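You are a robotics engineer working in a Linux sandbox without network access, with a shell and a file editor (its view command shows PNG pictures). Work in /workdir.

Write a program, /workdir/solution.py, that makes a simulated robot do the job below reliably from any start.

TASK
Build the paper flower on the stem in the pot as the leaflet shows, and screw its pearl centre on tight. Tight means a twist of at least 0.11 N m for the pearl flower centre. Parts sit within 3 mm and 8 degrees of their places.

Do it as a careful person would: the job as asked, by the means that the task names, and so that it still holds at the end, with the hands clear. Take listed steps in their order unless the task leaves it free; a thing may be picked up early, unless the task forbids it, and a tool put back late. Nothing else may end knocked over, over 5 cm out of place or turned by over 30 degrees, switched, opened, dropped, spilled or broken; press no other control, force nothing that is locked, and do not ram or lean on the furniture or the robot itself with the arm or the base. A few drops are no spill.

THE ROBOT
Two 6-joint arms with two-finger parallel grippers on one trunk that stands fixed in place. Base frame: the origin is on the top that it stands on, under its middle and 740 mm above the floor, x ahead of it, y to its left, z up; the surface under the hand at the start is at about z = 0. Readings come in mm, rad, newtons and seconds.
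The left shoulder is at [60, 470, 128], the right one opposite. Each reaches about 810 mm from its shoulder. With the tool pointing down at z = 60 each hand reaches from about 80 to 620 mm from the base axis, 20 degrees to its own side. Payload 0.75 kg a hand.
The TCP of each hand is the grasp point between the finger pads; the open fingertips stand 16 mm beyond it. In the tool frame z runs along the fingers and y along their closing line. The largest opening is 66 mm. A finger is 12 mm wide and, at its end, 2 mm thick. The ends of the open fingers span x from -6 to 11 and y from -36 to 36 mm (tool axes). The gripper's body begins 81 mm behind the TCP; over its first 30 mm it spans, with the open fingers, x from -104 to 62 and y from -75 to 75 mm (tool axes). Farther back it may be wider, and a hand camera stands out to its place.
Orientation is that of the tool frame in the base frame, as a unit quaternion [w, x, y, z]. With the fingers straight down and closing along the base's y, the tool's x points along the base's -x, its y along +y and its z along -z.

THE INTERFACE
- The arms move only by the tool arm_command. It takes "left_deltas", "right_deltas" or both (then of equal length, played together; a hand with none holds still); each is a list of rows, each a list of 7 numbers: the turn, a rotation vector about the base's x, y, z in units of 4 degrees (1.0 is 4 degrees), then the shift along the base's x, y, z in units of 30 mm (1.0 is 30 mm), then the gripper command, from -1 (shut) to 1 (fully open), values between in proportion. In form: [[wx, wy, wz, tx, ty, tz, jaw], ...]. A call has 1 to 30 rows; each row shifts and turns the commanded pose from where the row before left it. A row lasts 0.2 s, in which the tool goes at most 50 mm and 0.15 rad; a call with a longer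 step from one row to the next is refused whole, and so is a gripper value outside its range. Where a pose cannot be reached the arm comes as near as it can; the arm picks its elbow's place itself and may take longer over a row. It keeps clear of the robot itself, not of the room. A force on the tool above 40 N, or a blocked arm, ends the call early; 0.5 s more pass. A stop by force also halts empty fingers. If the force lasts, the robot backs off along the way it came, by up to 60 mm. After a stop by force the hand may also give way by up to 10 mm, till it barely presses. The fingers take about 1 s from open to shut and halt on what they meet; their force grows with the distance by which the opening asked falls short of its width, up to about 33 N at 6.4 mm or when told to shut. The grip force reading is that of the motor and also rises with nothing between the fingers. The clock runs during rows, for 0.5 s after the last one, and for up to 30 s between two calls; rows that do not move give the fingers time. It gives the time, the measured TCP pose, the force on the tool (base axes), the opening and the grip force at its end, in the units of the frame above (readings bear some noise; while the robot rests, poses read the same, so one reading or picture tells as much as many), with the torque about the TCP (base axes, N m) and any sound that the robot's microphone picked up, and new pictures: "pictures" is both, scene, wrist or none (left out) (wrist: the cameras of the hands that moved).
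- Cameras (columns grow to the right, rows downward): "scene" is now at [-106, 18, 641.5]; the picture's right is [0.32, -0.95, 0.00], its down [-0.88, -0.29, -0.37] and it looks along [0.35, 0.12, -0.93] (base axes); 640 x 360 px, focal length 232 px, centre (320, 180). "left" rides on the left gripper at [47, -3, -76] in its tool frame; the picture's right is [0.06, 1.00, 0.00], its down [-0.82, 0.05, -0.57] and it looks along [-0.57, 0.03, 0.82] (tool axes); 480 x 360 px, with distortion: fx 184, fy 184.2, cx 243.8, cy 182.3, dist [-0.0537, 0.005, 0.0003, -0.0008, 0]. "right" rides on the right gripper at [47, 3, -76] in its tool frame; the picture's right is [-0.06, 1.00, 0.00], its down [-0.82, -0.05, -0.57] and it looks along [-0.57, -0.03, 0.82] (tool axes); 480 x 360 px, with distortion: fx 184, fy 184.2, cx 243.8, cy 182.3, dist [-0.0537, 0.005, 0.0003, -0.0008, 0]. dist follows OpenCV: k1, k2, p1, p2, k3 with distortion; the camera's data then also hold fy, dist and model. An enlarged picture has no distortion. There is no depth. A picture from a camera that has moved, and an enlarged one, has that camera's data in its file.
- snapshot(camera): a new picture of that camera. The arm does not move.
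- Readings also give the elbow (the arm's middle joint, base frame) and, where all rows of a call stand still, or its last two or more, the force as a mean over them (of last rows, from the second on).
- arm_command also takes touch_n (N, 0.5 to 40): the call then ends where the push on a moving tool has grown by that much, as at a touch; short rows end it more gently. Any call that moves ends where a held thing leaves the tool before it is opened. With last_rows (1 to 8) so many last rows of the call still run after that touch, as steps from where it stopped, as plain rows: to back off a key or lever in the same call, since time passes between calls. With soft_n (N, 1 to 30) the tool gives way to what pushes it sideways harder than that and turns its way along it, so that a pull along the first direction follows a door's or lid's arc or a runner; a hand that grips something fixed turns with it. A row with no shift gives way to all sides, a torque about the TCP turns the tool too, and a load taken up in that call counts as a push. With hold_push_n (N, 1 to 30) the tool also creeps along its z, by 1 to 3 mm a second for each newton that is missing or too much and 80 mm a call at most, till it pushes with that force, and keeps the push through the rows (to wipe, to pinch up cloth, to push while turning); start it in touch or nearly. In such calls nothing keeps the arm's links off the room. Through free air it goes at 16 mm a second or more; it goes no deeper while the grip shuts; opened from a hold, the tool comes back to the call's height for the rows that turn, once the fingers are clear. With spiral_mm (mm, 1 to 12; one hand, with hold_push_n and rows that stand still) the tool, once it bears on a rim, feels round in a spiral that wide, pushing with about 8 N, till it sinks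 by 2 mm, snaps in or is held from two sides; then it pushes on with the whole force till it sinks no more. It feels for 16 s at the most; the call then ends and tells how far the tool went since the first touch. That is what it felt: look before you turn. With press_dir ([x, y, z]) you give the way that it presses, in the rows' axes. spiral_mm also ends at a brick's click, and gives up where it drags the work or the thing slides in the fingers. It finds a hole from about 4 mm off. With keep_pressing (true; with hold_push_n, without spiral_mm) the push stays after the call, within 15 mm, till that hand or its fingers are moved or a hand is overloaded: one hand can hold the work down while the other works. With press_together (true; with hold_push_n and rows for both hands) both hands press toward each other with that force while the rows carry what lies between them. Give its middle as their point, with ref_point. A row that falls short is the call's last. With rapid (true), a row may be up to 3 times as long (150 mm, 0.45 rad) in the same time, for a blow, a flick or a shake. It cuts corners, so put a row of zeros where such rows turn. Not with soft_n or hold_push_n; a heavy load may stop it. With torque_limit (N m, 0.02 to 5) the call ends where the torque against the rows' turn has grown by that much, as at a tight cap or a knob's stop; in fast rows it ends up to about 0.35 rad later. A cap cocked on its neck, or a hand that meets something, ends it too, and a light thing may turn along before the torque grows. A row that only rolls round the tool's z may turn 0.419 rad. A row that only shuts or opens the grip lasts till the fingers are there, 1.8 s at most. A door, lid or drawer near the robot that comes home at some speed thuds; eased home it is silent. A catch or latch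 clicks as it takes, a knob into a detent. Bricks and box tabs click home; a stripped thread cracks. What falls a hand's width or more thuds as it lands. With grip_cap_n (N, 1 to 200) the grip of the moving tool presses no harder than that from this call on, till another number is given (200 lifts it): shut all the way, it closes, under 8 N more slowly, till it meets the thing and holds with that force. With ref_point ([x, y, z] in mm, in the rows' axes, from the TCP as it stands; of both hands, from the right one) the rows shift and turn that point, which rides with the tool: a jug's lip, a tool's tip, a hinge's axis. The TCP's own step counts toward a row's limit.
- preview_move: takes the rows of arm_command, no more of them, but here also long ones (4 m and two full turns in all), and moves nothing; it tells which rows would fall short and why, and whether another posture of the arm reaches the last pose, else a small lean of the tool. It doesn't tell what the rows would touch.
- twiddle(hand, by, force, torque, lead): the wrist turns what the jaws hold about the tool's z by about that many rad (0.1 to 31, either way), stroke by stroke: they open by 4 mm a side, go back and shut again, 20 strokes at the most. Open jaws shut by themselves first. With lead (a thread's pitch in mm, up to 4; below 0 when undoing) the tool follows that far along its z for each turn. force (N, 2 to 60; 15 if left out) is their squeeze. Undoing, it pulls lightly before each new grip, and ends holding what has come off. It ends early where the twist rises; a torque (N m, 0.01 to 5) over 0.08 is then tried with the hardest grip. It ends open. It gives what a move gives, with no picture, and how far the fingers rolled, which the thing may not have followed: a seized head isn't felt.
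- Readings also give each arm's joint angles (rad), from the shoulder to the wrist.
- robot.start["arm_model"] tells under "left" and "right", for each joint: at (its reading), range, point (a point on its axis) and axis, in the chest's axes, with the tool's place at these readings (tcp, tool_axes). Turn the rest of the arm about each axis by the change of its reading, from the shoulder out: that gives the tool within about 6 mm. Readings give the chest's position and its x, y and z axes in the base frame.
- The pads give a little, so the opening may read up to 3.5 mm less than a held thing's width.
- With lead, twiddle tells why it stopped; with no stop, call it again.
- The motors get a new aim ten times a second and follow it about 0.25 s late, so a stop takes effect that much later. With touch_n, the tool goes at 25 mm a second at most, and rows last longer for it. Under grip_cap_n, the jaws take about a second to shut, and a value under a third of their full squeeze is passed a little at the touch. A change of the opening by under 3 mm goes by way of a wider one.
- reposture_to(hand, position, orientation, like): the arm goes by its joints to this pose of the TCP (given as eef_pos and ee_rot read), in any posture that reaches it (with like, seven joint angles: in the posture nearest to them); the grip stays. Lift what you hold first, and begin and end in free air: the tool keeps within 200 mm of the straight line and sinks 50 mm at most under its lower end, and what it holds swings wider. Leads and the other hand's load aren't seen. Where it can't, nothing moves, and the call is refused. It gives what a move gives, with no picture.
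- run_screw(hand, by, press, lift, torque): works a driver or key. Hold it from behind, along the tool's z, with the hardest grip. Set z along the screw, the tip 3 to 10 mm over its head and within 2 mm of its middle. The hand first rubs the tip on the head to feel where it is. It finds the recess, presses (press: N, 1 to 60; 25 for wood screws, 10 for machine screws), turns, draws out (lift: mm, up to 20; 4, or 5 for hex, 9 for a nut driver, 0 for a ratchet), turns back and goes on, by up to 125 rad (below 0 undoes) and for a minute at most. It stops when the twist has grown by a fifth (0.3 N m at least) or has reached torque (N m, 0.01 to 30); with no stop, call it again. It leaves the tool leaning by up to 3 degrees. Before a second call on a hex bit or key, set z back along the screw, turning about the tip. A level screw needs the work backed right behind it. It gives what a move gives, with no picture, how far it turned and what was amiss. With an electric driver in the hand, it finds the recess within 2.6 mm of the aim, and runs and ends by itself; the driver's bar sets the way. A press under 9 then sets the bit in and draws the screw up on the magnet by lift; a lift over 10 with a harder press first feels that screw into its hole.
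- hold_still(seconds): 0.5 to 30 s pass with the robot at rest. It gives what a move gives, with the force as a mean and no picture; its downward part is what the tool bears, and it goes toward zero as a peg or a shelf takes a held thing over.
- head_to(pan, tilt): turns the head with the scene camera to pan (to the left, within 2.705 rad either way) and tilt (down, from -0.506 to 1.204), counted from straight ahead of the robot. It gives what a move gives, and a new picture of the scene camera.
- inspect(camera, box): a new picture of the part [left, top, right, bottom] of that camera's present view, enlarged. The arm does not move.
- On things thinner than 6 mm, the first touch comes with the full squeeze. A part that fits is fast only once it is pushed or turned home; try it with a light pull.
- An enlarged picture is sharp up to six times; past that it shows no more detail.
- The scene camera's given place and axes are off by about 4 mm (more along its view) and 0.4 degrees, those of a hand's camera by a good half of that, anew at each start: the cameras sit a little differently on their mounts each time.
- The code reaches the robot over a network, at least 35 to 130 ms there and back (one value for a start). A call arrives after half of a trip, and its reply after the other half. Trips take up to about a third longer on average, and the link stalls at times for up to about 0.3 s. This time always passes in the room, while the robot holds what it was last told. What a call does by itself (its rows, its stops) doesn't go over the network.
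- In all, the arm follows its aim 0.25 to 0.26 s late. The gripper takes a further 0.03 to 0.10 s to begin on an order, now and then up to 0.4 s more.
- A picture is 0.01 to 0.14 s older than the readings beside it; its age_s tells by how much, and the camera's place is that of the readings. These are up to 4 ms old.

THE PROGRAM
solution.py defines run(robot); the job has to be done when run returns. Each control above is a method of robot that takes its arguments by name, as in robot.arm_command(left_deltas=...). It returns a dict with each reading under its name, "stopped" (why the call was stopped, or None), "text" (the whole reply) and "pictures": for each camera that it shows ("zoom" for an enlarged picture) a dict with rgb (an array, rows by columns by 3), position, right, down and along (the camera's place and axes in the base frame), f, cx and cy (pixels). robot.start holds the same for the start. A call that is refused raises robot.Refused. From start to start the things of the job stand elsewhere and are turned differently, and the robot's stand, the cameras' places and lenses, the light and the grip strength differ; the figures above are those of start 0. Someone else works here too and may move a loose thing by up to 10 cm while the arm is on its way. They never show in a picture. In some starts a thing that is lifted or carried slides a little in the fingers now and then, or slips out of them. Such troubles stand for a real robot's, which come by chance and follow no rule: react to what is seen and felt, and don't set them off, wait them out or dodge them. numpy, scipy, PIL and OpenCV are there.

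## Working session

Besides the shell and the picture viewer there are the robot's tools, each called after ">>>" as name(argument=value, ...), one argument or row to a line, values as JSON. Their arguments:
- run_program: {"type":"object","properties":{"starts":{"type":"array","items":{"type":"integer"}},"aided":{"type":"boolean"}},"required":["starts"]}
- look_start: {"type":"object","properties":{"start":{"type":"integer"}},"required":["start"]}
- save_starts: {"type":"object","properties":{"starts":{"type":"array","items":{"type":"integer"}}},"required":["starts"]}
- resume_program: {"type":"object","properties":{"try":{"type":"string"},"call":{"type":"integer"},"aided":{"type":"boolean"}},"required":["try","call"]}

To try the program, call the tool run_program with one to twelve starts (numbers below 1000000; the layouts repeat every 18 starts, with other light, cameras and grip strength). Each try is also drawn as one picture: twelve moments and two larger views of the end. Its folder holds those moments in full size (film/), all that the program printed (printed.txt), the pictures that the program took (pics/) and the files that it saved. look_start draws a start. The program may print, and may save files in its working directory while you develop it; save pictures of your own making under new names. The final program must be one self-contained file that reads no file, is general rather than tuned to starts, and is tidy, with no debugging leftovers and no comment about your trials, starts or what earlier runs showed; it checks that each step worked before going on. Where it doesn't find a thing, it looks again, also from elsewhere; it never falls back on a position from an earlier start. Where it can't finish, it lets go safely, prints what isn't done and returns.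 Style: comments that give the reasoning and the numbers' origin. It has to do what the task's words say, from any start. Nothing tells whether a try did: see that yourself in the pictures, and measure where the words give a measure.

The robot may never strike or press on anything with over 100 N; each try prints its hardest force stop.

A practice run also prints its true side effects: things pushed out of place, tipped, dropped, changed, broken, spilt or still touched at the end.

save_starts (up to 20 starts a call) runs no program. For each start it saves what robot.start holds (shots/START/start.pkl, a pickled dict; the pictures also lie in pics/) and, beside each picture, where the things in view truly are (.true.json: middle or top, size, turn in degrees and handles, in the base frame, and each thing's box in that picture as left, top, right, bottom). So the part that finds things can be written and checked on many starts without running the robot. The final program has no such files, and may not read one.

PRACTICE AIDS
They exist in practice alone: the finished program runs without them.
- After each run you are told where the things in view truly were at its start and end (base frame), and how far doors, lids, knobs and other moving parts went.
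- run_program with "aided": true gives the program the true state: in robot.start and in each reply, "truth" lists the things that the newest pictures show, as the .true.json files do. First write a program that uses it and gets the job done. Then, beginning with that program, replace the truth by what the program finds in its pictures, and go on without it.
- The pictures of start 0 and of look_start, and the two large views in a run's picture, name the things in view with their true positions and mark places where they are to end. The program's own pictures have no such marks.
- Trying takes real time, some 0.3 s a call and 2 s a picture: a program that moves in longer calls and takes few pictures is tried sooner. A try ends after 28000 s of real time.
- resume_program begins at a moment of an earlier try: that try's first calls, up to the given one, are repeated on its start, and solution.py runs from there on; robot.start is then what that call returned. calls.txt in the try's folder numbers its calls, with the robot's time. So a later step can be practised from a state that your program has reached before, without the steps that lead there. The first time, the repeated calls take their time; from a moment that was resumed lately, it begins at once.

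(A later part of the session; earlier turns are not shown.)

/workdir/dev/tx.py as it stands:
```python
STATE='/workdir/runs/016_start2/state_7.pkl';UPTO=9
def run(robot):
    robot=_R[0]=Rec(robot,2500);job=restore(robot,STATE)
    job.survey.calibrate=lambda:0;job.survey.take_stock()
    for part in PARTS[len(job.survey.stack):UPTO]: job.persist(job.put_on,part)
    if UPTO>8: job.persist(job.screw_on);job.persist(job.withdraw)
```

```bash
cd /workdir && wc -l src/*.py dev/*.py && cat b.sh r.sh l.sh && cat src/80_job.py src/70_screw.py
```

```text
   146 src/10_geom.py
   317 src/20_calib.py
   363 src/30_motion.py
   322 src/40_shapes.py
    95 src/45_held.py
   256 src/50_survey.py
   271 src/60_job.py
   130 src/70_screw.py
   101 src/80_job.py
    15 dev/aims.py
     7 dev/al.py
    20 dev/base0.py
     2 dev/full.py
    26 dev/kin0.py
    34 dev/meas.py
    22 dev/offline.py
    54 dev/petals.py
    17 dev/rec.py
     4 dev/res.py
    13 dev/seat.py
    22 dev/t1.py
    13 dev/t10.py
    16 dev/t11.py
    12 dev/t12.py
    16 dev/t2.py
    30 dev/t3.py
    41 dev/t4.py
    38 dev/t5.py
     6 dev/t6.py
     9 dev/t7.py
    22 dev/t8.py
    20 dev/t9.py
   116 dev/trace.py
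     6 dev/tx.py
  2582 total
#!/bin/bash
cd /workdir; cat dev/rec.py src/*.py dev/trace.py dev/$1.py > solution.py; python -m py_compile solution.py; date
#!/bin/bash
# r.sh run state upto: build a resumed try
cd /workdir; (echo "STATE='/workdir/runs/$1/state_$2.pkl';UPTO=${3:-9}"; cat dev/${4:-res}.py) > dev/tx.py; ./b.sh tx; grep "STATE $2" runs/$1/trace.txt
#!/bin/bash
# trace of the newest runs
cd /workdir; n=$(ls runs | tail -1 | cut -d_ -f1)
for d in runs/${n}_*; do echo "== $d"; grep -E "${1:-.}" $d/trace.txt | cut -c1-${2:-230}; tail -4 $d/printed.txt; done


# ------------------------------------------------------------------------------------------------
# The job
# ------------------------------------------------------------------------------------------------

MISTURN = 4.5 * DEG  # of the 8 degrees allowed; the rest is for the camera's error and the drag of tightening
ATTEMPTS = 7


class Job(Screwing):
    def __init__(self, robot):
        super().__init__(robot)
        self.troubles = (Setback, robot.Refused, np.linalg.LinAlgError)
        self.tight = False

    def put_on(self, part):
        """One step of the leaflet. It can be begun again from wherever a setback has left it."""
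        survey = self.survey
        if part not in survey.stack:
            arm = self.fetch(part)
            yaw = self.bring_to_stem(arm)
            if part is PEARL:
                self.start_pearl(arm, yaw)
                survey.stack.append(part)
                angle = room_to_turn(arm, arm.tool, (arm.tool @ arm.hold)[:3, 3])
                self.drive(arm, self.stroke_path(arm, angle, RUN_DOWN))  # the thread takes hold before the fingers let go
            else:
                self.thread_on(arm, yaw)
                survey.stack.append(part)
                self.let_down(arm, yaw)
        self.withdraw()
        pose = survey.check_stack()
        for _ in range(2):
            if part in TURNS and abs(self.misturn(part, pose)) > MISTURN:
                self.align(part, pose)
                self.withdraw()
                pose = survey.check_stack()
        if part is PEARL and not self.tight:
            self.screw_on()
            self.tight = True
            self.withdraw()
            survey.check_stack()

    def withdraw(self):
        """Let go of all but a part that is being carried, and clear the head's view."""
        for arm in self.arms:
            if arm.held and (arm.held in self.survey.stack or not arm.grips):
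                arm.rest()
                arm.release()
            arm.rise(STEM_TOP + 70)
        self.survey.stand_back()

    def empty_hands(self):
        self.withdraw()
        for arm in self.arms:
            if arm.held:
                self.put_down(arm)
                self.survey.stand_back()

    def persist(self, step, *arguments):
        """After a setback, look at everything anew and try again; every second time with a fresh grip."""
        for attempt in range(ATTEMPTS):
            try:
                if attempt:
                    self.withdraw()
                    if self.survey.pot is not None:
                        self.survey.take_stock()
                    if attempt % 2 == 0:
                        self.empty_hands()
                return step(*arguments)
            except self.troubles as trouble:
                print(f"Setback: {trouble}.")
        raise Setback(f"{ATTEMPTS} attempts have failed")

    def build(self):
        self.persist(self.survey.calibrate)
        self.persist(self.survey.take_stock)
        for part in PARTS:
            self.persist(self.put_on, part)

    def give_up(self):
        for part in PARTS[len(self.survey.stack):]:
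            print(f"Not done: the {part.name} is not on the stem.")
        if not self.tight:
            print("Not done: the pearl is not screwed tight.")
        for _ in range(3):
            try:
                return self.empty_hands()
            except self.troubles as trouble:
                print(f"The hands are not clear yet: {trouble}.")


def run(robot):
    job = Job(robot)
    try:
        job.build()
        print("Done: all eight parts are on the stem, and the pearl is tight.")
    except Setback as trouble:
        print(f"Giving up: {trouble}.")
        job.give_up()


# ------------------------------------------------------------------------------------------------
# Screwing the pearl on
# ------------------------------------------------------------------------------------------------

# Once the pearl is seated, the twist grows by 0.011 N m a degree. Two things tell that it is past TIGHT: the torque of
# the last joint, or that the pot turns along. Left alone the pot does so from 0.14 N m on; pressed down with 7 N,
# from 0.25. From about 0.3 N m on the pads ride over the pearl's corners, so turning any harder gains nothing.
TIGHT = 0.11
PITCH = 1.25  # the thread is M8

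# A way to turn: the step between two checks, the longest stroke, the press (N),
# and the twist (N m) and the turn of the pot at either of which it ends.
Way = namedtuple("Way", "step longest press twist follow")
RUN_DOWN = Way(10 * DEG, 360 * DEG, 3.0, 0.02, 2.5 * DEG)
TIGHTEN = Way(4 * DEG, 28 * DEG, 7.0, TIGHT + 0.02, 3.5 * DEG)

Wrench = namedtuple("Wrench", "grip yaw swing")  # its strokes run from yaw + swing to yaw - swing


def arc(arm, tool, centre, angles):
    """Postures in which the tool is turned clockwise by these angles about the plumb line through centre."""
    return arm.joints_for(shift(*centre) @ turn(2, -angles) @ shift(*-centre) @ tool)


def room_to_turn(arm, tool, centre, sense=1, bend=0.3):
    """How far the tool can be so turned, with the elbow bent by that much at least."""
    angles = np.arange(120) * 3 * DEG
    q = arc(arm, tool, centre, sense * angles)
    free = ((arm.clearance(q, 2 * (PEARL.radius + EASE), NO_LOAD, (POT, *HANDS)) > 10)
            & (arm.reserve(q) > 0.04) & (q[:, 2] - arm.chain.crank > bend))
    free[1:] &= abs(np.diff(q, axis=0)).max(1) < 1
    return angles[max(free.argmin() - 1, 0)]


class Screwing(Threading):
    def __init__(self, robot):
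        super().__init__(robot)
        # Torques (N m) of the last joint while the pearl ran free; at first, the usual ones with a wide scatter.
        self.frictions = {hand: [-0.02, 0.04, 0.1] * 2 for hand in HANDS}

    def choose_wrench(self, centre):
        """Long strokes count, and a hand that leans little. A nearly straight elbow steers badly."""
        choices = []
        for arm, lean in itertools.product(self.arms, PEARL_LEANS):
            hold, (x, y, _) = hold_of(PEARL, lean, 0), centre - arm.chain.shoulder
            tool = shift(*centre) @ turn(2, np.arctan2(y, x)) @ inverse(hold)
            back, ahead = (room_to_turn(arm, tool, centre, sense, 0.55) for sense in (-1, 1))
            merit = back + ahead - 2 * abs(lean) + min(merits(arm, shift(z=32) @ tool, PEARL, (POT,)), 0)
            wrench = Wrench(Grip(arm, hold), np.arctan2(y, x) + (back - ahead) / 2, (back + ahead) / 2)
            choices.append((merit if back + ahead > 60 * DEG else NO_WAY, wrench))
        return best_of(choices, "no hand can turn the pearl")[0]

    def turn_back(self, wrench, pose):
        """Swing the open hand back round the pearl, by a whole number of its twelve flats. Gives the pearl's pose."""
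        (arm, hold), centre = wrench.grip, pose[:3, 3]
        angle = (wrench.swing - wrap(yaw_of(pose) - wrench.yaw)) // (30 * DEG) * 30 * DEG
        pose = pose @ turn(2, angle)
        arm.free_move(arc(arm, pose @ inverse(hold), centre, np.linspace(angle, 0, int(abs(angle) / 0.12) + 3)[1:]))
        arm.rest()
        sighting = sight_pearl(self.eyes.zoom_on(arm.hand, centre + UP * 12, 24), pose, 9)
        if sighting.quality < SURE:
            raise Setback("the pearl is not where it was")
        pose[:3, 3] = upright(PEARL, sighting.pose)[:3, 3]
        self.survey.note_pot(pose[:3, 3] - self.offsets[arm.hand])
        return pose

    def least_twist(self, arm, torques):
        """The least that the twist on the pearl can have been at these torques of the last joint:
        their mean beyond its friction, less three standard errors. No single reading counts for more than 0.3 N m."""
        free = self.frictions[arm.hand]
        return np.minimum(torques - np.median(free), 0.3).mean() - 3 * np.std(free) / np.sqrt(len(torques))

    def stroke_path(self, arm, angle, way):
        """Waypoints, two to a step, that bear down on the held pearl and turn it clockwise by that angle."""
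        point, tool = arm.hold[:3, 3], arm.tool
        angles = np.linspace(0, angle, 2 * int(angle / way.step + 0.9) + 1)
        if norm(point[:2]) < 2 and tilt_of(tool) > 176 * DEG:  # the last joint alone does it
            path = arm.q + np.outer(angles, np.eye(6)[5]) * arm.chain.sense
        else:
            path = arc(arm, tool, apply(tool, point), angles)
        return path - np.array([arm.rates(point, q)[:, 2] for q in path]) * way.press / STIFFNESS

    @staticmethod
    def drive(arm, path):
        if arm.follow(path)["stopped"]:
            raise Setback("the hand was stopped while it turned the pearl")
        arm.check_grip()

    def drive_to_stop(self, arm, path, way):
        """Go step by step, feeling the twist and watching the pot. Tells whether the pearl resisted."""
        self.drive(arm, path[:1])
        gravel, pot_turns, torques = self.survey.sight_gravel(), [0.0], []
        for step in path[1:].reshape(-1, 2, 6):
            self.drive(arm, step)
            torques.append(arm.roll_torque)
            pot_turns.append(self.survey.pot_turn(gravel, pot_turns[-1]))
            counts = range(1 if way is RUN_DOWN else 2, min(len(torques), 5) + 1)
            if (pot_turns[-1] - min(pot_turns[-5:]) > way.follow
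                    or any(self.least_twist(arm, torques[-count:]) > way.twist for count in counts)):
                return True
        if way is RUN_DOWN:
            self.frictions[arm.hand] += torques
        return False

    def screw_on(self):
        """Run the pearl down its six turns of thread, then tighten it with a fresh grip."""
        centre = self.survey.pot + UP * (seat_of(PEARL) + 7)
        wrench, way = self.choose_wrench(centre), RUN_DOWN
        arm = wrench.grip.arm
        pose = upright(PEARL, self.reach(PEARL, shift(*centre + self.offsets[arm.hand]) @ turn(2, wrench.yaw), wrench.grip))
        for _ in range(60):
            pose = self.turn_back(wrench, pose)
            self.grasp(PEARL, pose, wrench.grip)
            angle = min(wrench.swing + wrap(yaw_of(pose) - wrench.yaw), way.longest)
            path, resisted = self.stroke_path(arm, angle, way), False
            gap = pose[2, 3] - self.stem_for(arm)[2] - seat_of(PEARL)
            if way is RUN_DOWN and gap - PITCH * angle / (2 * np.pi) > 1.5:  # the camera errs by a millimetre at most
                self.drive(arm, path)
            else:
                resisted = self.drive_to_stop(arm, path, way)
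            pose = pose @ turn(2, yaw_of(arm.tool @ arm.hold) - yaw_of(pose))
            if way is TIGHTEN:
                arm.rest()  # or the open fingers would sink onto the stamens
            arm.release()
            if resisted and way is TIGHTEN:
                return
            way = TIGHTEN if resisted else RUN_DOWN
        raise Setback("the pearl does not get tight")
```

```bash
cd /workdir && cat src/60_job.py
```

```text
# ------------------------------------------------------------------------------------------------
# Taking parts up and setting them down
# ------------------------------------------------------------------------------------------------

PINCH = np.array([2.5, 0, 16])  # the point of the fingers' ends through which a held part's axis runs
HEADINGS = np.arange(60) * 6 * DEG  # 6 degrees divide the symmetry of every part
HOVER = STEM_TOP + 30  # parts are carried at this height, above all that can be moved
NO_WAY = -999.0  # the merit of a posture that will not do

Grip = namedtuple("Grip", "arm hold")  # hold: the part's pose in tool axes


def hold_of(part, lean, spin):
    """The part's pose in the hand. With a lean of 29 degrees the hand's camera looks down its hole."""
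    low_corner = 28.0 if part is SLEEVE else 3.0  # the petals spring from the lowest 2 mm of a hub
    pinch = PINCH if lean else FINGERTIPS  # held straight, the part lies on the axis of the last joint
    return shift(*pinch) @ turn(1, np.pi - lean) @ turn(2, spin) @ shift(z=-low_corner - 4.5 * abs(np.sin(lean)))


def best_of(choices, trouble):
    """Of tuples that begin with a merit, the rest of the best."""
    merit, *choice = max(choices, key=lambda choice: choice[0], default=[NO_WAY])
    if merit < NO_WAY / 2:
        raise Setback(trouble)
    return choice


def merits(arm, tools, part, ignore):
    """Millimetres of clearance up to 25, and up to 10 more for room in the joints; under 4 mm will not do."""
    q = arm.joints_for(tools)
    gap = arm.clearance(q, 2 * (part.radius + EASE), NO_LOAD, (*HANDS, *ignore), floor=False)
    return np.where(gap > 4, np.minimum(gap, 25) + 25 * np.minimum(arm.reserve(q), 0.4) - abs(q[..., 5]) / 2, NO_WAY)


class Handling:
    def __init__(self, robot):
        self.calibration, self.room = Calibration(robot.start), Room()
        self.arms = [Arm(robot, hand, self.calibration, self.room) for hand in HANDS]
        self.eyes = Eyes(robot, self.calibration, self.room)
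        self.survey = Survey(self.eyes, self.calibration, self.room)

    def bench_merits(self, arm, part, tools):
        """How well the hand can come down to these poses, with both fingertips level and above the bench."""
        merit = np.min([merits(arm, shift(z=z) @ tools, part, (part,)) for z in (0, 30, 70)], 0)
        corners = apply(tools, list(itertools.product((-2, 9), np.array([-1, 1]) * (part.radius + EASE), [16])))
        lowest = (corners[..., 2] - self.calibration.floor(corners, 1.0)).min(-1)
        return merit + 5 * np.minimum(lowest, 0) - 20 * abs(tools[..., 2, 1])

    def reach(self, part, pose, grip, views=()):
        """Bring the open fingers round the part, and give its pose. There are two looks on the way down,
        at the angle of the grasp, so that what errors are left cancel."""
        arm, hold = grip
        arm.opening = FULL_OPENING
        arm.travel(arm.joints_for(shift(z=32 if part in self.survey.stack else 70) @ pose @ inverse(hold)))
        for height, radius in ((22, part.span + 20), (0, 30)):
            view = self.eyes.zoom_on(arm.hand, apply(pose, part.middle), radius)
            views = (view, *views)
            if part is PEARL and tilt_of(pose) < FALLEN:
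                near = fit = sight_pearl(view, pose, 12)
            else:
                near = recognise(view, part, [pose], 12, [0.03, 0.03, 0.1, 3, 3, 3])
                fit = fit_outline(views, part, near.pose, LOOSE)
            if near.quality < SURE or fit.quality < SURE:
                raise Setback(f"the {part.name} is not where it was")
            pose = fit.pose
            arm.opening = 2 * (part.radius + EASE + height / 2)
            arm.glide(shift(z=height) @ pose @ inverse(hold), 4 + height / 3)
        return pose

    def grasp(self, part, pose, grip):
        arm, hold = grip
        target = apply(pose @ inverse(hold), PINCH)
        if norm(apply(arm.tool, PINCH) - target) > 4:
            arm.glide(pose @ inverse(hold), 4)
        for _ in range(2):  # steering a leaning hand also lifts it a little
            arm.feed(PINCH, target + UP, 3)
            arm.settle(PINCH, target, 0.8)
        hold = inverse(arm.tool) @ pose
        hold[1, 3] -= apply(hold, part.middle)[1]  # the fingers centre it
        arm.held, arm.hold = part, hold
        arm.set_opening(0)
        arm.check_grip()

    def pick(self, part, sighting, grip):
        self.grasp(part, self.reach(part, sighting.pose, grip, [sighting.view]), grip)
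        del self.room.things[part]
        grip.arm.rise(HOVER)
        grip.arm.check_grip()

    def free_spots(self, arm, part, hold):
        """Upright poses on even ground, clear of all things and in the head's sight, with their merits."""
        spots = np.array(list(itertools.product(range(130, 500, 40), np.arange(0, 400, 40) * arm.side, [0.0])))
        spots[:, 2] = self.calibration.floor(spots, 20)
        sight_lines = spots[:, None] + unit(self.eyes.wide["scene"].eye - spots)[:, None] * np.arange(0, 300, 30)[:, None]
        clear = self.room.gap(np.insert(sight_lines, 3, part.span, -1), (part, *HANDS)) > 20
        poses = shift(*spots[clear & (spots[:, 2] == self.calibration.floor(spots, -20))].T)
        poses = (poses[:, None] @ turn(2, HEADINGS[::5])).reshape(-1, 4, 4)
        return zip(self.bench_merits(arm, part, poses @ inverse(hold)) - norm(poses[:, :2, 3] - [300, 150 * arm.side], axis=1) / 100, poses)

    def put_down(self, arm):
        part = arm.held
        pose, = best_of(self.free_spots(arm, part, arm.hold), f"there is no room to put the {part.name} down")
        tool = pose @ inverse(arm.hold)
        arm.travel(arm.joints_for(shift(z=50) @ tool))
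        arm.glide(shift(z=10) @ tool, 6)
        arm.feed(PINCH, apply(tool, PINCH) - UP, 3)
        arm.release()
        self.survey.note_part(part, pose)
        arm.rise(120)

    def stand_up(self, part, sighting):
        """A part that lies on its side is taken with the hand leaning halfway, and set down on its end."""
        poses = [sighting.pose] + [sighting.pose @ shift(z=part.height) @ turn(0, np.pi)] * (part is SLEEVE)
        choices = []
        for arm, lean in itertools.product(self.arms, np.array([-60, -45, -30, 35, 48]) * DEG):
            holds = shift(z=-5) @ hold_of(part, lean, HEADINGS)  # the fingertips pass below its middle
            setting = max(merit for merit, _ in self.free_spots(arm, part, holds[0]))
            for pose in poses:
                merit = self.bench_merits(arm, part, pose @ inverse(holds))
                choices.append((merit.max() + setting, Grip(arm, holds[merit.argmax()]), pose))
        grip, pose = best_of(choices, f"no hand can stand the {part.name} up")
        self.pick(part, sighting._replace(pose=pose), grip)
        self.put_down(grip.arm)

    def sight_held(self, arm):
        """The part's pose in the hand as it is now: it may have slid."""
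        arm.rest()
        arm.check_grip()
        part, pose = arm.held, arm.tool @ arm.hold
        view = self.eyes.zoom_on(arm.hand, apply(pose, UP * part.height), part.radius + (8 if part is PEARL else 5))
        hub = sight_pearl(view, pose, 8) if part is PEARL else sight_hub(view, part, pose)
        if hub.quality < 0.45:
            raise Setback(f"the {part.name} has shifted in the fingers")
        arm.hold = inverse(arm.tool) @ hub.pose
        return hub


# ------------------------------------------------------------------------------------------------
# Putting parts on the stem
# ------------------------------------------------------------------------------------------------

# Turn of each ring's first petal from the first leaf, as the leaflet's steps and its view from above show.
TURNS = {CALYX: 59 * DEG, PURPLE: 30 * DEG, PINK: 0.0, WHITE: 0.0}
LEANS = np.array([26, 32, 18, 38]) * DEG  # of the hand against a held part's axis, best first
PEARL_LEANS = np.array([0, -10, -18, -26, -34, -42]) * DEG  # the farther the pot, the more the hand has to lean


class Threading(Handling):
    def __init__(self, robot):
        super().__init__(robot)
        self.offsets = {hand: np.zeros(3) for hand in HANDS}  # where each hand saw the stem, less where the head did

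    def stem_for(self, arm):
        """The foot of the stem's axis, as this hand has to aim for it."""
        return self.survey.pot + self.offsets[arm.hand]

    def yaws_for(self, part):
        if part in TURNS:
            return self.survey.leaf_yaw + TURNS[part] + np.arange(part.fold) * 2 * np.pi / part.fold
        return HEADINGS[::2]

    def tool_for(self, arm, yaw, z):
        """The tool's pose with its part on the stem's axis."""
        return shift(*self.stem_for(arm) + UP * z) @ turn(2, yaw) @ inverse(arm.hold)

    def stem_merits(self, arm, part, holds):
        """For each hold and each yaw that the leaflet allows, how well the arm can thread the part."""
        tools = shift(*self.stem_for(arm)) @ turn(2, self.yaws_for(part)) @ inverse(holds)[..., None, :, :]
        return np.minimum(*(merits(arm, shift(z=z) @ tools, part, (POT, part)) for z in (HOVER, seat_of(part) + 10)))

    def choose_grip(self, part, pose):
        choices = []
        leans, spins = (PEARL_LEANS, HEADINGS[::5]) if part is PEARL else (LEANS, HEADINGS)
        for arm, lean in itertools.product(self.arms, leans):
            holds = hold_of(part, lean, spins)
            merit = self.bench_merits(arm, part, pose @ inverse(holds)) + self.stem_merits(arm, part, holds).max(1)
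            choices.append((merit.max() - (20 if part is PEARL else 50) * abs(lean - leans[0]), Grip(arm, holds[merit.argmax()])))
        return best_of(choices, f"no hand can take the {part.name} to the stem")[0]

    def fetch(self, part):
        """The arm that holds the part, picking it up if need be."""
        for arm in self.arms:
            if arm.held is part:
                return arm
        sighting = self.survey.find_part(part)
        if tilt_of(sighting.pose) > FALLEN:
            self.stand_up(part, sighting)
            self.survey.stand_back()
            sighting = self.survey.find_part(part)
        if tilt_of(sighting.pose) > FALLEN:
            raise Setback(f"the {part.name} does not stand upright")
        grip = self.choose_grip(part, sighting.pose)
        self.pick(part, sighting, grip)
        return grip.arm

    def bring_to_stem(self, arm):
        yaw, = best_of(zip(self.stem_merits(arm, arm.held, arm.hold), self.yaws_for(arm.held)),
                       f"the {arm.hand} hand does not reach the stem with this hold")
        arm.travel(arm.joints_for(self.tool_for(arm, yaw, HOVER)))
        arm.check_grip()
        return yaw

    def thread_on(self, arm, yaw):
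        """Aim through the hole at the stem's end, and feed the part onto it."""
        part = arm.held
        self.sight_held(arm)
        for _ in range(4):
            arm.glide(self.tool_for(arm, yaw, STEM_TOP + 8), 4)
            for tolerance in (1.0, 0.6):
                hub = self.sight_held(arm)
                foot = sight_tip(hub.view, part, hub.pose, self.survey.thread, self.stem_for(arm))
                if foot is None:
                    raise Setback(f"the stem does not show through the {part.name}")
                self.offsets[arm.hand][:2] = (foot - self.survey.pot)[:2]
                arm.settle(arm.hold[:3, 3], foot, tolerance)
            if arm.feed(arm.hold[:3, 3], foot + UP * (STEM_TOP - 9), 7):
                return
        raise Setback(f"the {part.name} does not go onto the stem")

    def let_down(self, arm, yaw):
        """Lead the part down to its seat, or as far as the stem's end stays clear of the hand's camera."""
        lowest = STEM_TOP + 15 - norm(arm.hold[:3, 3] - self.calibration.mount(arm.hand)[:3, 3])
        arm.glide(self.tool_for(arm, yaw, max(seat_of(arm.held) + 2, lowest)), 6)
        arm.release()
        arm.glide(self.tool_for(arm, yaw, HOVER))

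    def misturn(self, part, pose):
        return wrap(yaw_of(pose) - self.yaws_for(part)[0], 2 * np.pi / part.fold)

    def align(self, part, pose):
        """Take the topmost ring again, and turn it as the leaflet shows."""
        yaw, holds = yaw_of(pose) - self.misturn(part, pose), hold_of(part, LEANS[0], HEADINGS)
        tools = np.array([pose, pose @ turn(2, yaw - yaw_of(pose))])[:, None] @ inverse(holds)
        grip, = best_of([(merit, Grip(arm, hold)) for arm in self.arms for merit, hold in zip(
            np.min([merits(arm, shift(z=z) @ tools, part, (POT,)) for z in (0, HOVER - seat_of(part))], (0, 1)), holds)],
            f"no hand can turn the {part.name}")
        pose = self.reach(part, pose, grip)
        self.offsets[grip.arm.hand][:2] = (pose[:3, 3] - self.survey.pot)[:2]
        self.grasp(part, upright(part, pose), grip)
        self.let_down(grip.arm, yaw)

    def sight_stem_end(self, arm, yaw):
        """The pearl has no hole to look through, so the hand looks past it on either side."""
        foot, views = self.stem_for(arm), []
        over = arm.joints_for(self.tool_for(arm, yaw, HOVER))
        for swing in (-0.05, 0.05):  # only the turret moves, so the two places are known well
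            arm.free_move([over + np.eye(6)[0] * swing])
            arm.rest()
            views.append(self.eyes.zoom_on(arm.hand, foot + Thread.middle, 18))
        hub = triangulate(views, foot + UP * seat_of(PEARL), STAMENS.radius, 8)
        above = hub.pose[:3, 3] + UP * 11.8  # so far the stem stands out beyond the hub's edge
        tip = triangulate(views, above, STEM_FLAT, 1.5)
        if hub.quality < 0.35 or max(hub.quality, tip.quality) < SURE:
            raise Setback("the stem's end is not where it was")
        self.offsets[arm.hand] = (tip.pose[:3, 3] if tip.quality > SURE else above) - UP * STEM_TOP - self.survey.pot

    def start_pearl(self, arm, yaw):
        """In its hole, the stem's end goes 4 mm deep before the thread begins."""
        for _ in range(4):
            self.sight_stem_end(arm, yaw)
            self.sight_held(arm)
            arm.glide(self.tool_for(arm, yaw, STEM_TOP + 20))
            arm.glide(self.tool_for(arm, yaw, STEM_TOP + 7), 4)
            arm.settle(arm.hold[:3, 3], self.stem_for(arm), 0.5)
            arm.feed(arm.hold[:3, 3], self.stem_for(arm) + UP * (STEM_TOP - 7), 5)
            if (arm.tool @ arm.hold)[2, 3] - self.stem_for(arm)[2] < STEM_TOP - 2.2:
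                return
            arm.glide(self.tool_for(arm, yaw, HOVER))
        raise Setback("the pearl does not go onto the stem")
```

```bash
cd /workdir && cat src/50_survey.py src/45_held.py
```

```text
# ------------------------------------------------------------------------------------------------
# Keeping track of where everything is
# ------------------------------------------------------------------------------------------------

SURE = 0.55  # least quality of a fit: true ones have 0.7 and more, chance gives under 0.45
LOOSE = [0.2, 0.2, 0.2, 5, 5, 3]  # spreads (see fit_outline) for a thing that lies about,
UPRIGHT = [0.004, 0.004, 0.2, 5, 5, 1]  # and for one that is known to be upright at a given height


def seat_of(part):
    """Height of a part's lower face in the finished flower."""
    return SOIL_TOP + sum(below.height for below in PARTS[:PARTS.index(part)])


def level_grid(z):
    return np.stack(np.meshgrid(np.arange(-60, 690, 3.0), np.arange(-620, 560, 3.0), [z], indexing="ij"), -1)[:, :, 0]


class Survey:
    """Finds the things with the head's camera and, where that fails, with the hands' cameras."""

    def __init__(self, eyes, calibration, room):
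        self.eyes, self.calibration, self.room = eyes, calibration, room
        self.random = np.random.default_rng(0)
        self.stack = []  # the parts that are on the stem
        self.places = {}  # where the loose parts were last seen
        self.pot = None  # where its foot was last seen
        self.leaf_yaw = 0.0  # the way the first leaf points
        self.uncovered = None  # that yaw and a plan of the gravel, from before the petals hid the leaves
        self.overview = []  # the head's latest pictures of the whole bench

    def stand_back(self):
        """Clear the head's view. Anything may have moved since it last looked."""
        for arm in sorted(self.room.arms.values(), key=lambda arm: -arm.tool[2, 3]):
            arm.park()
        self.overview = []

    def calibrate(self):
        calibration = self.calibration
        self.room.things[POT] = np.array([[300, -30, 220, 0, STEM_TOP]])  # until it is seen, it may be anywhere here
        self.stand_back()
        view = self.eyes.turn_head(0, 1.05)
        if not (calibration.find_boards(view) and calibration.add(view)):
            raise Setback("the two boards are not to be seen")
        self.room.boxes = np.r_[WALLS, NEIGHBOUR + calibration.board_poses()[0][:3, 3] * [0, 1, 0]]
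        self.find_leaflet()
        for arm, board in zip(self.room.arms.values(), calibration.board_poses()):
            good = 0
            for _ in range(20):
                target = board[:3, 3] * [1, self.random.uniform(0, 1), 1]
                if good < 9 and self.look_at(arm, target, self.random.uniform(300, 420), (5, 35)):
                    if arm.hand not in calibration.fingertips:
                        self.sight_fingers(arm)
                    good += calibration.add(self.eyes.snapshot(arm.hand))
            if good < 6:
                raise Setback(f"the {arm.hand} hand's camera does not make out the boards")
            arm.park()

    def sight_fingers(self, arm):
        """Where the fingertips show in the picture fixes the camera's seat on the hand."""
        view = self.eyes.zoom_on(arm.hand, apply(arm.tool, FINGERTIPS), arm.width / 2 + 10)
        fit = fit_outline([view], Fingers(arm.width), arm.tool, [0.003] * 3 + [3] * 3, (8, 4, 1.5, 0.6))
        if fit.quality > SURE:
            self.calibration.fingertips[arm.hand] = apply(inverse(view.pose) @ fit.pose, FINGERTIPS)

    def bench_views(self):
        if not self.overview:
            self.overview = [self.eyes.zoom("scene", list(itertools.product(xs, ys, [0])))
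                             for xs in ((-40, 320), (260, 620)) for ys in ((-560, 10), (-50, 480))]
        return self.overview

    def find_leaflet(self):
        """By the purple in its pictures: steps 5 and 7 and the ring of the view from above."""
        view = self.eyes.zoom("scene", list(itertools.product((470, 640), (-470, 300), (0, 200))))
        purple = blur(view.layer((PURPLE.colour[0], 0.25)), 3)
        rings = [(-126, 42, 28, 3), (-126, 42, 14, -2), (-126, 42, 40, -1), (152, 143, 7, 1), (-50, 103, 7, 0.3)]
        points = np.concatenate([circle(radius, 0, 8)[:, ::-1] + [0, y, z] for y, z, radius, _ in rings])
        weights = np.repeat([weight for *_, weight in rings], 8) / 8
        x, y, yaw = np.meshgrid(np.arange(440, 640, 5), np.arange(-340, 200, 5), np.arange(-15, 16, 1.5) * DEG)
        poses = shift(x.ravel(), y.ravel()) @ turn(2, yaw.ravel()) @ LEAFLET_STAND
        scores = np.concatenate([sample(purple, view.project(apply(batch, points))) @ weights
                                 for batch in np.array_split(poses, 20)])
        if scores.max() < 0.4:
            raise Setback("the leaflet is not to be seen")
        self.room.leaflet = poses[scores.argmax()]

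    def guesses(self, shape, point):
        """The poses that the shape may have near this point, and their spread."""
        if shape is POT:
            return [shift(*point[:2])], UPRIGHT
        if shape in self.stack:
            yaws = np.arange(0, 360 / shape.fold, 8) * DEG
            return list(shift(*point[:2], seat_of(shape)) @ turn(2, yaws)), UPRIGHT
        spot = shift(*point[:2], self.calibration.floor(point))
        return [spot @ shape.lying(attitude) for attitude in shape.attitudes()], LOOSE

    def sight(self, camera, shape, point):
        """A close look for the shape near this point."""
        poses, spread = self.guesses(shape, point)
        radius = 130 if shape is POT else 1.2 * shape.span + 25
        view = self.eyes.zoom_on(camera, apply(poses[0], shape.middle), radius)
        return recognise(view, Covered(shape) if shape in self.stack[:-1] else shape, poses, 15 + shape.span / 3, spread)

    def examine(self, camera, shape, point):
        sighting = self.sight(camera, shape, point)
        return sighting if sighting.quality > SURE else None

    def search(self, views, shape):
        """Examine the likeliest places in these views, best first."""
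        loose = shape is not POT and shape not in self.stack
        grid = level_grid(apply(self.guesses(shape, np.zeros(3))[0][0], shape.middle)[2])
        spots = np.concatenate([grid, np.zeros_like(grid[..., :1])], -1)[..., None, :]
        allowed = self.room.gap(spots, (*HANDS, shape) if loose else (*HANDS, *self.room.things)) > -3
        ranked, points = [], list(blobs(views, shape, grid, allowed, 6))
        if not loose and self.pot is not None:  # what lies on a ring spoils its patch of colour
            points += list(self.pot + circle(75, grid[0, 0, 2], 7))
        for point in points:
            view = min(views, key=lambda view: abs(view.project(point) / view.size - 0.5).max())
            ranked.append(coarse_search(view, shape, self.guesses(shape, point)[0], 15 + shape.span / 2)[0])
        for guess in sorted(ranked, key=lambda guess: -guess.quality)[:3]:
            sighting = guess.quality > 0.15 and self.examine(guess.view.camera, shape, apply(guess.pose, shape.middle))
            if sighting:
                return sighting
        return None

    def look_at(self, arm, target, distance, slant, count=3):
        """Bring a hand's camera to that distance from the target, slant degrees (from, to) off the vertical.
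        Of count random clear postures it takes the nearest. Tells whether it got there."""
        first, second = turn(2, self.random.uniform(-np.pi, np.pi, (2, 200)))
        tools = (shift(*target) @ first @ turn(1, self.random.uniform(*slant, 200) * DEG) @ second
                 @ shift(z=distance) @ turn(1, np.pi) @ shift(*-self.calibration.mount(arm.hand)[:3, 3]))
        postures = arm.joints_for(tools)
        postures = postures[arm.clearance(postures) > 25][:count]
        try:
            arm.travel(min(postures, key=lambda q: norm(q - arm.q), default=arm.q))
        except Setback:
            return False
        return len(postures) > 0

    def glance(self, shape, last):
        """The head looks where the thing last was, then all over the bench."""
        return last is not None and self.examine("scene", shape, last) or self.search(self.bench_views(), shape)

    def find(self, shape, last):
        """If the head does not see the thing, the hands look for it from above."""
        sighting = self.glance(shape, last)
        spots = [[x, y, 0] for x in (440, 150) for y in (-20, -280, 260)]
        for spot in np.array(([] if last is None else [last] * 2) + spots, float):
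            if sighting:
                break
            arm = self.room.arms["left" if spot[1] > 0 else "right"]
            self.stand_back()
            if self.look_at(arm, spot * [1, 1, 0], 330, (0, 30)):
                sighting = self.search([self.eyes.snapshot(arm.hand)], shape)
        if not sighting:
            raise Setback(f"the {shape.name} is nowhere to be seen")
        return sighting

    def find_part(self, part):
        sighting = self.find(part, self.places.get(part))
        self.note_part(part, sighting.pose)
        return sighting

    def note_part(self, part, pose):
        self.places[part] = apply(pose, part.middle)
        self.room.things[part] = np.array([[x, y, radius, 0, z + radius] for x, y, z, radius in part.balls_at(pose)])

    @property
    def thread(self):
        return Thread(seat_of(PARTS[len(self.stack)]))

    def find_pot(self):
        """By the widest ring of petals on it or, before there is one, by its gravel. While the brass end
        of the stem stands out from what is round it, that tells the place best."""
        marker = PURPLE if PURPLE in self.stack else CALYX if CALYX in self.stack else POT
        self.note_pot(self.find(marker, self.pot).pose[:3, 3])
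        if STAMENS not in self.stack:
            view = self.eyes.zoom_on("scene", self.pot + Thread.middle, 25)
            end = recognise(view, self.thread, [shift(*self.pot)], 9, [1e-4] * 3 + [2, 2, 0.01])
            if end.quality > SURE:
                self.note_pot(end.pose[:3, 3])
        if self.stack:
            self.sight_leaves()

    def sight_leaves(self):
        """Once petals hide half of their outline, that is up to 4 degrees off. From then on, the gravel tells
        how far the pot has turned since they showed in full."""
        view = self.eyes.zoom_on("scene", self.pot + UP * (SOIL_TOP + 10), LEAVES.span + 10)
        leaves = recognise(view, Covered(LEAVES), self.guesses(LEAVES, self.pot)[0], 4, [1e-4, 1e-4, 0.2, 0.5, 0.5, 0.01])
        if leaves.quality > 0.3:
            self.leaf_yaw += wrap(yaw_of(leaves.pose) - self.leaf_yaw, np.pi)
        if PURPLE not in self.stack:
            self.uncovered = self.leaf_yaw, self.sight_gravel()
        else:
            yaw, gravel = self.uncovered
            self.leaf_yaw = yaw - self.pot_turn(gravel, yaw - self.leaf_yaw)

    def sight_gravel(self):
        """A plan of the soil in half-millimetre cells, in which only its grain is left."""
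        view = self.eyes.zoom_on("scene", self.pot + POT.middle, POT_RADIUS + 15)
        steps = np.arange(-64, 64, 0.5)
        grid = np.stack(np.meshgrid(steps, steps, [SOIL_TOP]), -1)[:, :, 0]
        plan = sample(np.log(view.rgb.mean(2) + 20), view.project(self.pot + grid))
        grain = blur(plan, 1) - blur(plan, 4)
        return grain / np.sqrt(blur(grain ** 2, 8) + 0.001) * (norm(grid[..., :2], axis=-1) < SOIL_RADIUS - 2)

    def pot_turn(self, before, guess):
        """How far the pot has turned clockwise since that plan of its gravel was made; the guess, if it is hidden.
        The right turn scores up to 0.9, any other about 0.1."""
        now, size, degrees = self.sight_gravel(), len(before), round(guess / DEG) + np.arange(-20.0, 21)
        turned = (cv2.warpAffine(before, cv2.getRotationMatrix2D((size / 2,) * 2, angle, 1), (size,) * 2) for angle in degrees)
        scores = [cv2.matchTemplate(now, plan[24:-24, 24:-24], cv2.TM_CCORR_NORMED).max() for plan in turned]
        return degrees[np.argmax(scores)] * DEG if max(scores) > 0.1 + np.median(scores) else guess

    def sight_topmost(self, camera):
        """The pose of the part that was put on last, if it shows in its place. One that hangs too high seems to
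        stand off the stem by about as much; the pearl does so by 7 mm before it is screwed down."""
        part = self.stack[-1]
        sighting = self.sight(camera, part, self.pot)
        leeway = 5 + 7 * (part is PEARL) + 3 * (camera in HANDS)
        return sighting.pose if sighting.quality > 0.42 and norm((sighting.pose[:3, 3] - self.pot)[:2]) < leeway else None

    def check_stack(self):
        """The same, by the head or else by a hand. If the part is not in its place, it counts as loose again."""
        try:
            self.find_pot()
            pose = self.sight_topmost("scene")
            for arm in self.room.arms.values():
                if pose is None and self.look_at(arm, self.pot + UP * seat_of(self.stack[-1]), 260, (20, 50)):
                    pose = self.sight_topmost(arm.hand)
                    self.stand_back()
            if pose is None:
                raise Setback(f"the {self.stack[-1].name} is not in its place on the stem")
        except Setback:
            self.stack.pop()
            raise
        return pose

    def take_stock(self):
        """Where everything is now, for keeping clear of it. What the head misses is sought when its turn comes."""
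        self.stand_back()
        self.find_leaflet()
        self.find_pot()
        for part in PARTS[len(self.stack):]:
            if all(arm.held is not part for arm in self.room.arms.values()):
                sighting = self.glance(part, self.places.get(part))
                if sighting:
                    self.note_part(part, sighting.pose)

    def note_pot(self, place):
        self.pot = place * [1, 1, 0]
        levels = [(POT_RADIUS, SOIL_TOP), (STEM_RADIUS, STEM_TOP)] + [
            (part.span, seat_of(part) + (part.balls[:, 2] + part.balls[:, 3]).max()) for part in self.stack]
        self.room.things[POT] = np.array([[*place[:2], radius, 0, top] for radius, top in levels])


# ------------------------------------------------------------------------------------------------
# A held part, seen down its hole by the hand's own camera
# ------------------------------------------------------------------------------------------------

def window(view, *outlines, margin=0):
    """1 for the pixels inside all of these convex outlines, and margin pixels beyond."""
    mask = np.ones(view.rgb.shape[:2], np.uint8)
    for points in outlines:
        hull = cv2.convexHull(np.round(view.project(points) * 16).astype(np.int32))
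        mask &= cv2.fillConvexPoly(np.zeros_like(mask), hull, 1, shift=4)
    return (cv2.dilate if margin > 0 else cv2.erode)(mask, disc(abs(margin))).astype(np.float32)


def slide(view, field, stencil, centre, reach):
    """Slide a stencil, drawn for a thing at centre, up to reach (mm) across the view: best score and centre."""
    scale = view.scale(centre)
    slack = int(reach * scale)
    padded = cv2.copyMakeBorder(field, *[slack] * 4, cv2.BORDER_CONSTANT)
    _, score, _, best = cv2.minMaxLoc(cv2.matchTemplate(padded, stencil, cv2.TM_CCORR))
    return score, centre + view.pose[:3, :2] @ (np.array(best) - slack) / scale


def edge_field(view):
    """Anything may lie behind a held part, so an edge may have either sign. Squaring the gradient,
    as a complex number, keeps its line and drops its sign. Its size levels off at 1."""
    down, right = np.gradient(blur(np.log(view.rgb + 25), 2.0), axis=(0, 1))
    squared = ((right + 1j * down) ** 2).sum(-1)
    squared /= abs(squared) + 0.012 ** 2
    return np.dstack([squared.real, squared.imag]).astype(np.float32)


def slide_lines(view, field, pose, lines, reach):
    """Find these lines near their pose: the share of them that shows, and the pose's origin there."""
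    pixels, ahead = (view.project(apply(pose, np.concatenate(points))) for points in list(zip(*lines))[:2])
    normals, shown = (outward(pixels, ahead) @ [1, 1j]) ** 2, view.inside(pixels)
    stencil = np.zeros_like(field)
    np.add.at(stencil, tuple(np.round(pixels[shown]).astype(int).T[::-1]), np.c_[normals.real, normals.imag][shown])
    return slide(view, field, stencil / len(pixels), pose[:3, 3], reach)


def slide_in_depth(view, field, pose, lines, depths, reach):
    """The same, trying them so much farther from the eye: their size tells how far off they are."""
    ray = unit(pose[:3, 3] - view.eye)
    return max((slide_lines(view, field, shift(*ray * depth) @ pose, lines, reach) for depth in depths),
               key=lambda fit: fit[0])


def circles(*radii):
    return [rim(radius, 0, int(30 * radius), ANY, 0) for radius in radii]


def sight_hub(view, part, pose):
    """The upper face tells by its size how far off the part is; the hole's lower edge tells its axis."""
    height = part.height - 0.6  # its edges are chamfered
    field, face = edge_field(view), pose @ shift(z=height)
    for depths, reach in ((np.arange(-4, 10, 1.0), 8), (np.arange(-0.6, 0.7, 0.3), 0.5)):
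        upper, face[:3, 3] = slide_in_depth(view, field, face, circles(part.radius, HOLE), depths, reach)
    field *= window(view, apply(face, circle(HOLE + 0.3, 0, 48)))[..., None]
    lower, bottom = slide_lines(view, field, face @ shift(z=-height), circles(HOLE), 1 + part.height / 6)
    tipping = motion([*np.cross(face[:3, 2], unit(face[:3, 3] - bottom)) @ face[:3, :3], 0, 0, 0])
    return Sighting(face @ tipping @ shift(z=-height), min(upper, lower), view)


def sight_tip(view, part, pose, thread, foot):
    """Where the stem's foot is, by the brass that shows through the hole. None if too little does."""
    hole = window(view, *(apply(pose, circle(HOLE, z, 48)) for z in (0, part.height)), margin=-2)
    # The flat top counts little: it mirrors the colour of the part above it.
    stencil = window(view, foot + thread.corners) - 0.8 * window(view, foot + circle(3, STEM_TOP, 48))
    score, tip = slide(view, (view.layer(SHADED_BRASS) - 0.45) * hole, stencil, foot + UP * STEM_TOP, 9)
    return tip - UP * STEM_TOP if score > view.scale(tip) ** 2 else None  # two square millimetres of brass


def sight_pearl(view, pose, reach):
    """The pearl from close by. Its dome tells where it is; its band, how it leans and is turned."""
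    dome = outline_of(PEARL, pose, view)[-1:]
    _, origin = slide_in_depth(view, edge_field(view), pose, dome, np.arange(-7.5, 8, 1.5), reach)
    pose = shift(*origin - pose[:3, 3]) @ pose
    fits = [fit_outline([view], Uncoloured(PEARL), pose @ turn(2, yaw), [0.05, 0.05, 0.1, 1, 1, 1.5], (1.2, 0.6, 0.3))
            for yaw in np.array([0, -10, 10]) * DEG]
    return max(fits, key=lambda fit: fit.quality)


def triangulate(views, centre, radius, reach):
    """The centre of a level circle that shows within reach of this one in all views."""
    shares, across = [], []
    for view in views:
        share, point = slide_lines(view, edge_field(view), shift(*centre), circles(radius), reach)
        ray = unit(point - view.eye)
        shares.append(share)
        across.append(np.eye(3) - np.outer(ray, ray))
    centre = np.linalg.solve(sum(across), sum(flatten @ view.eye for flatten, view in zip(across, views)))
    stray = max(norm(flatten @ (centre - view.eye)) for flatten, view in zip(across, views))
    return Sighting(shift(*centre), np.median(shares) * (stray < 1), views[0])
```

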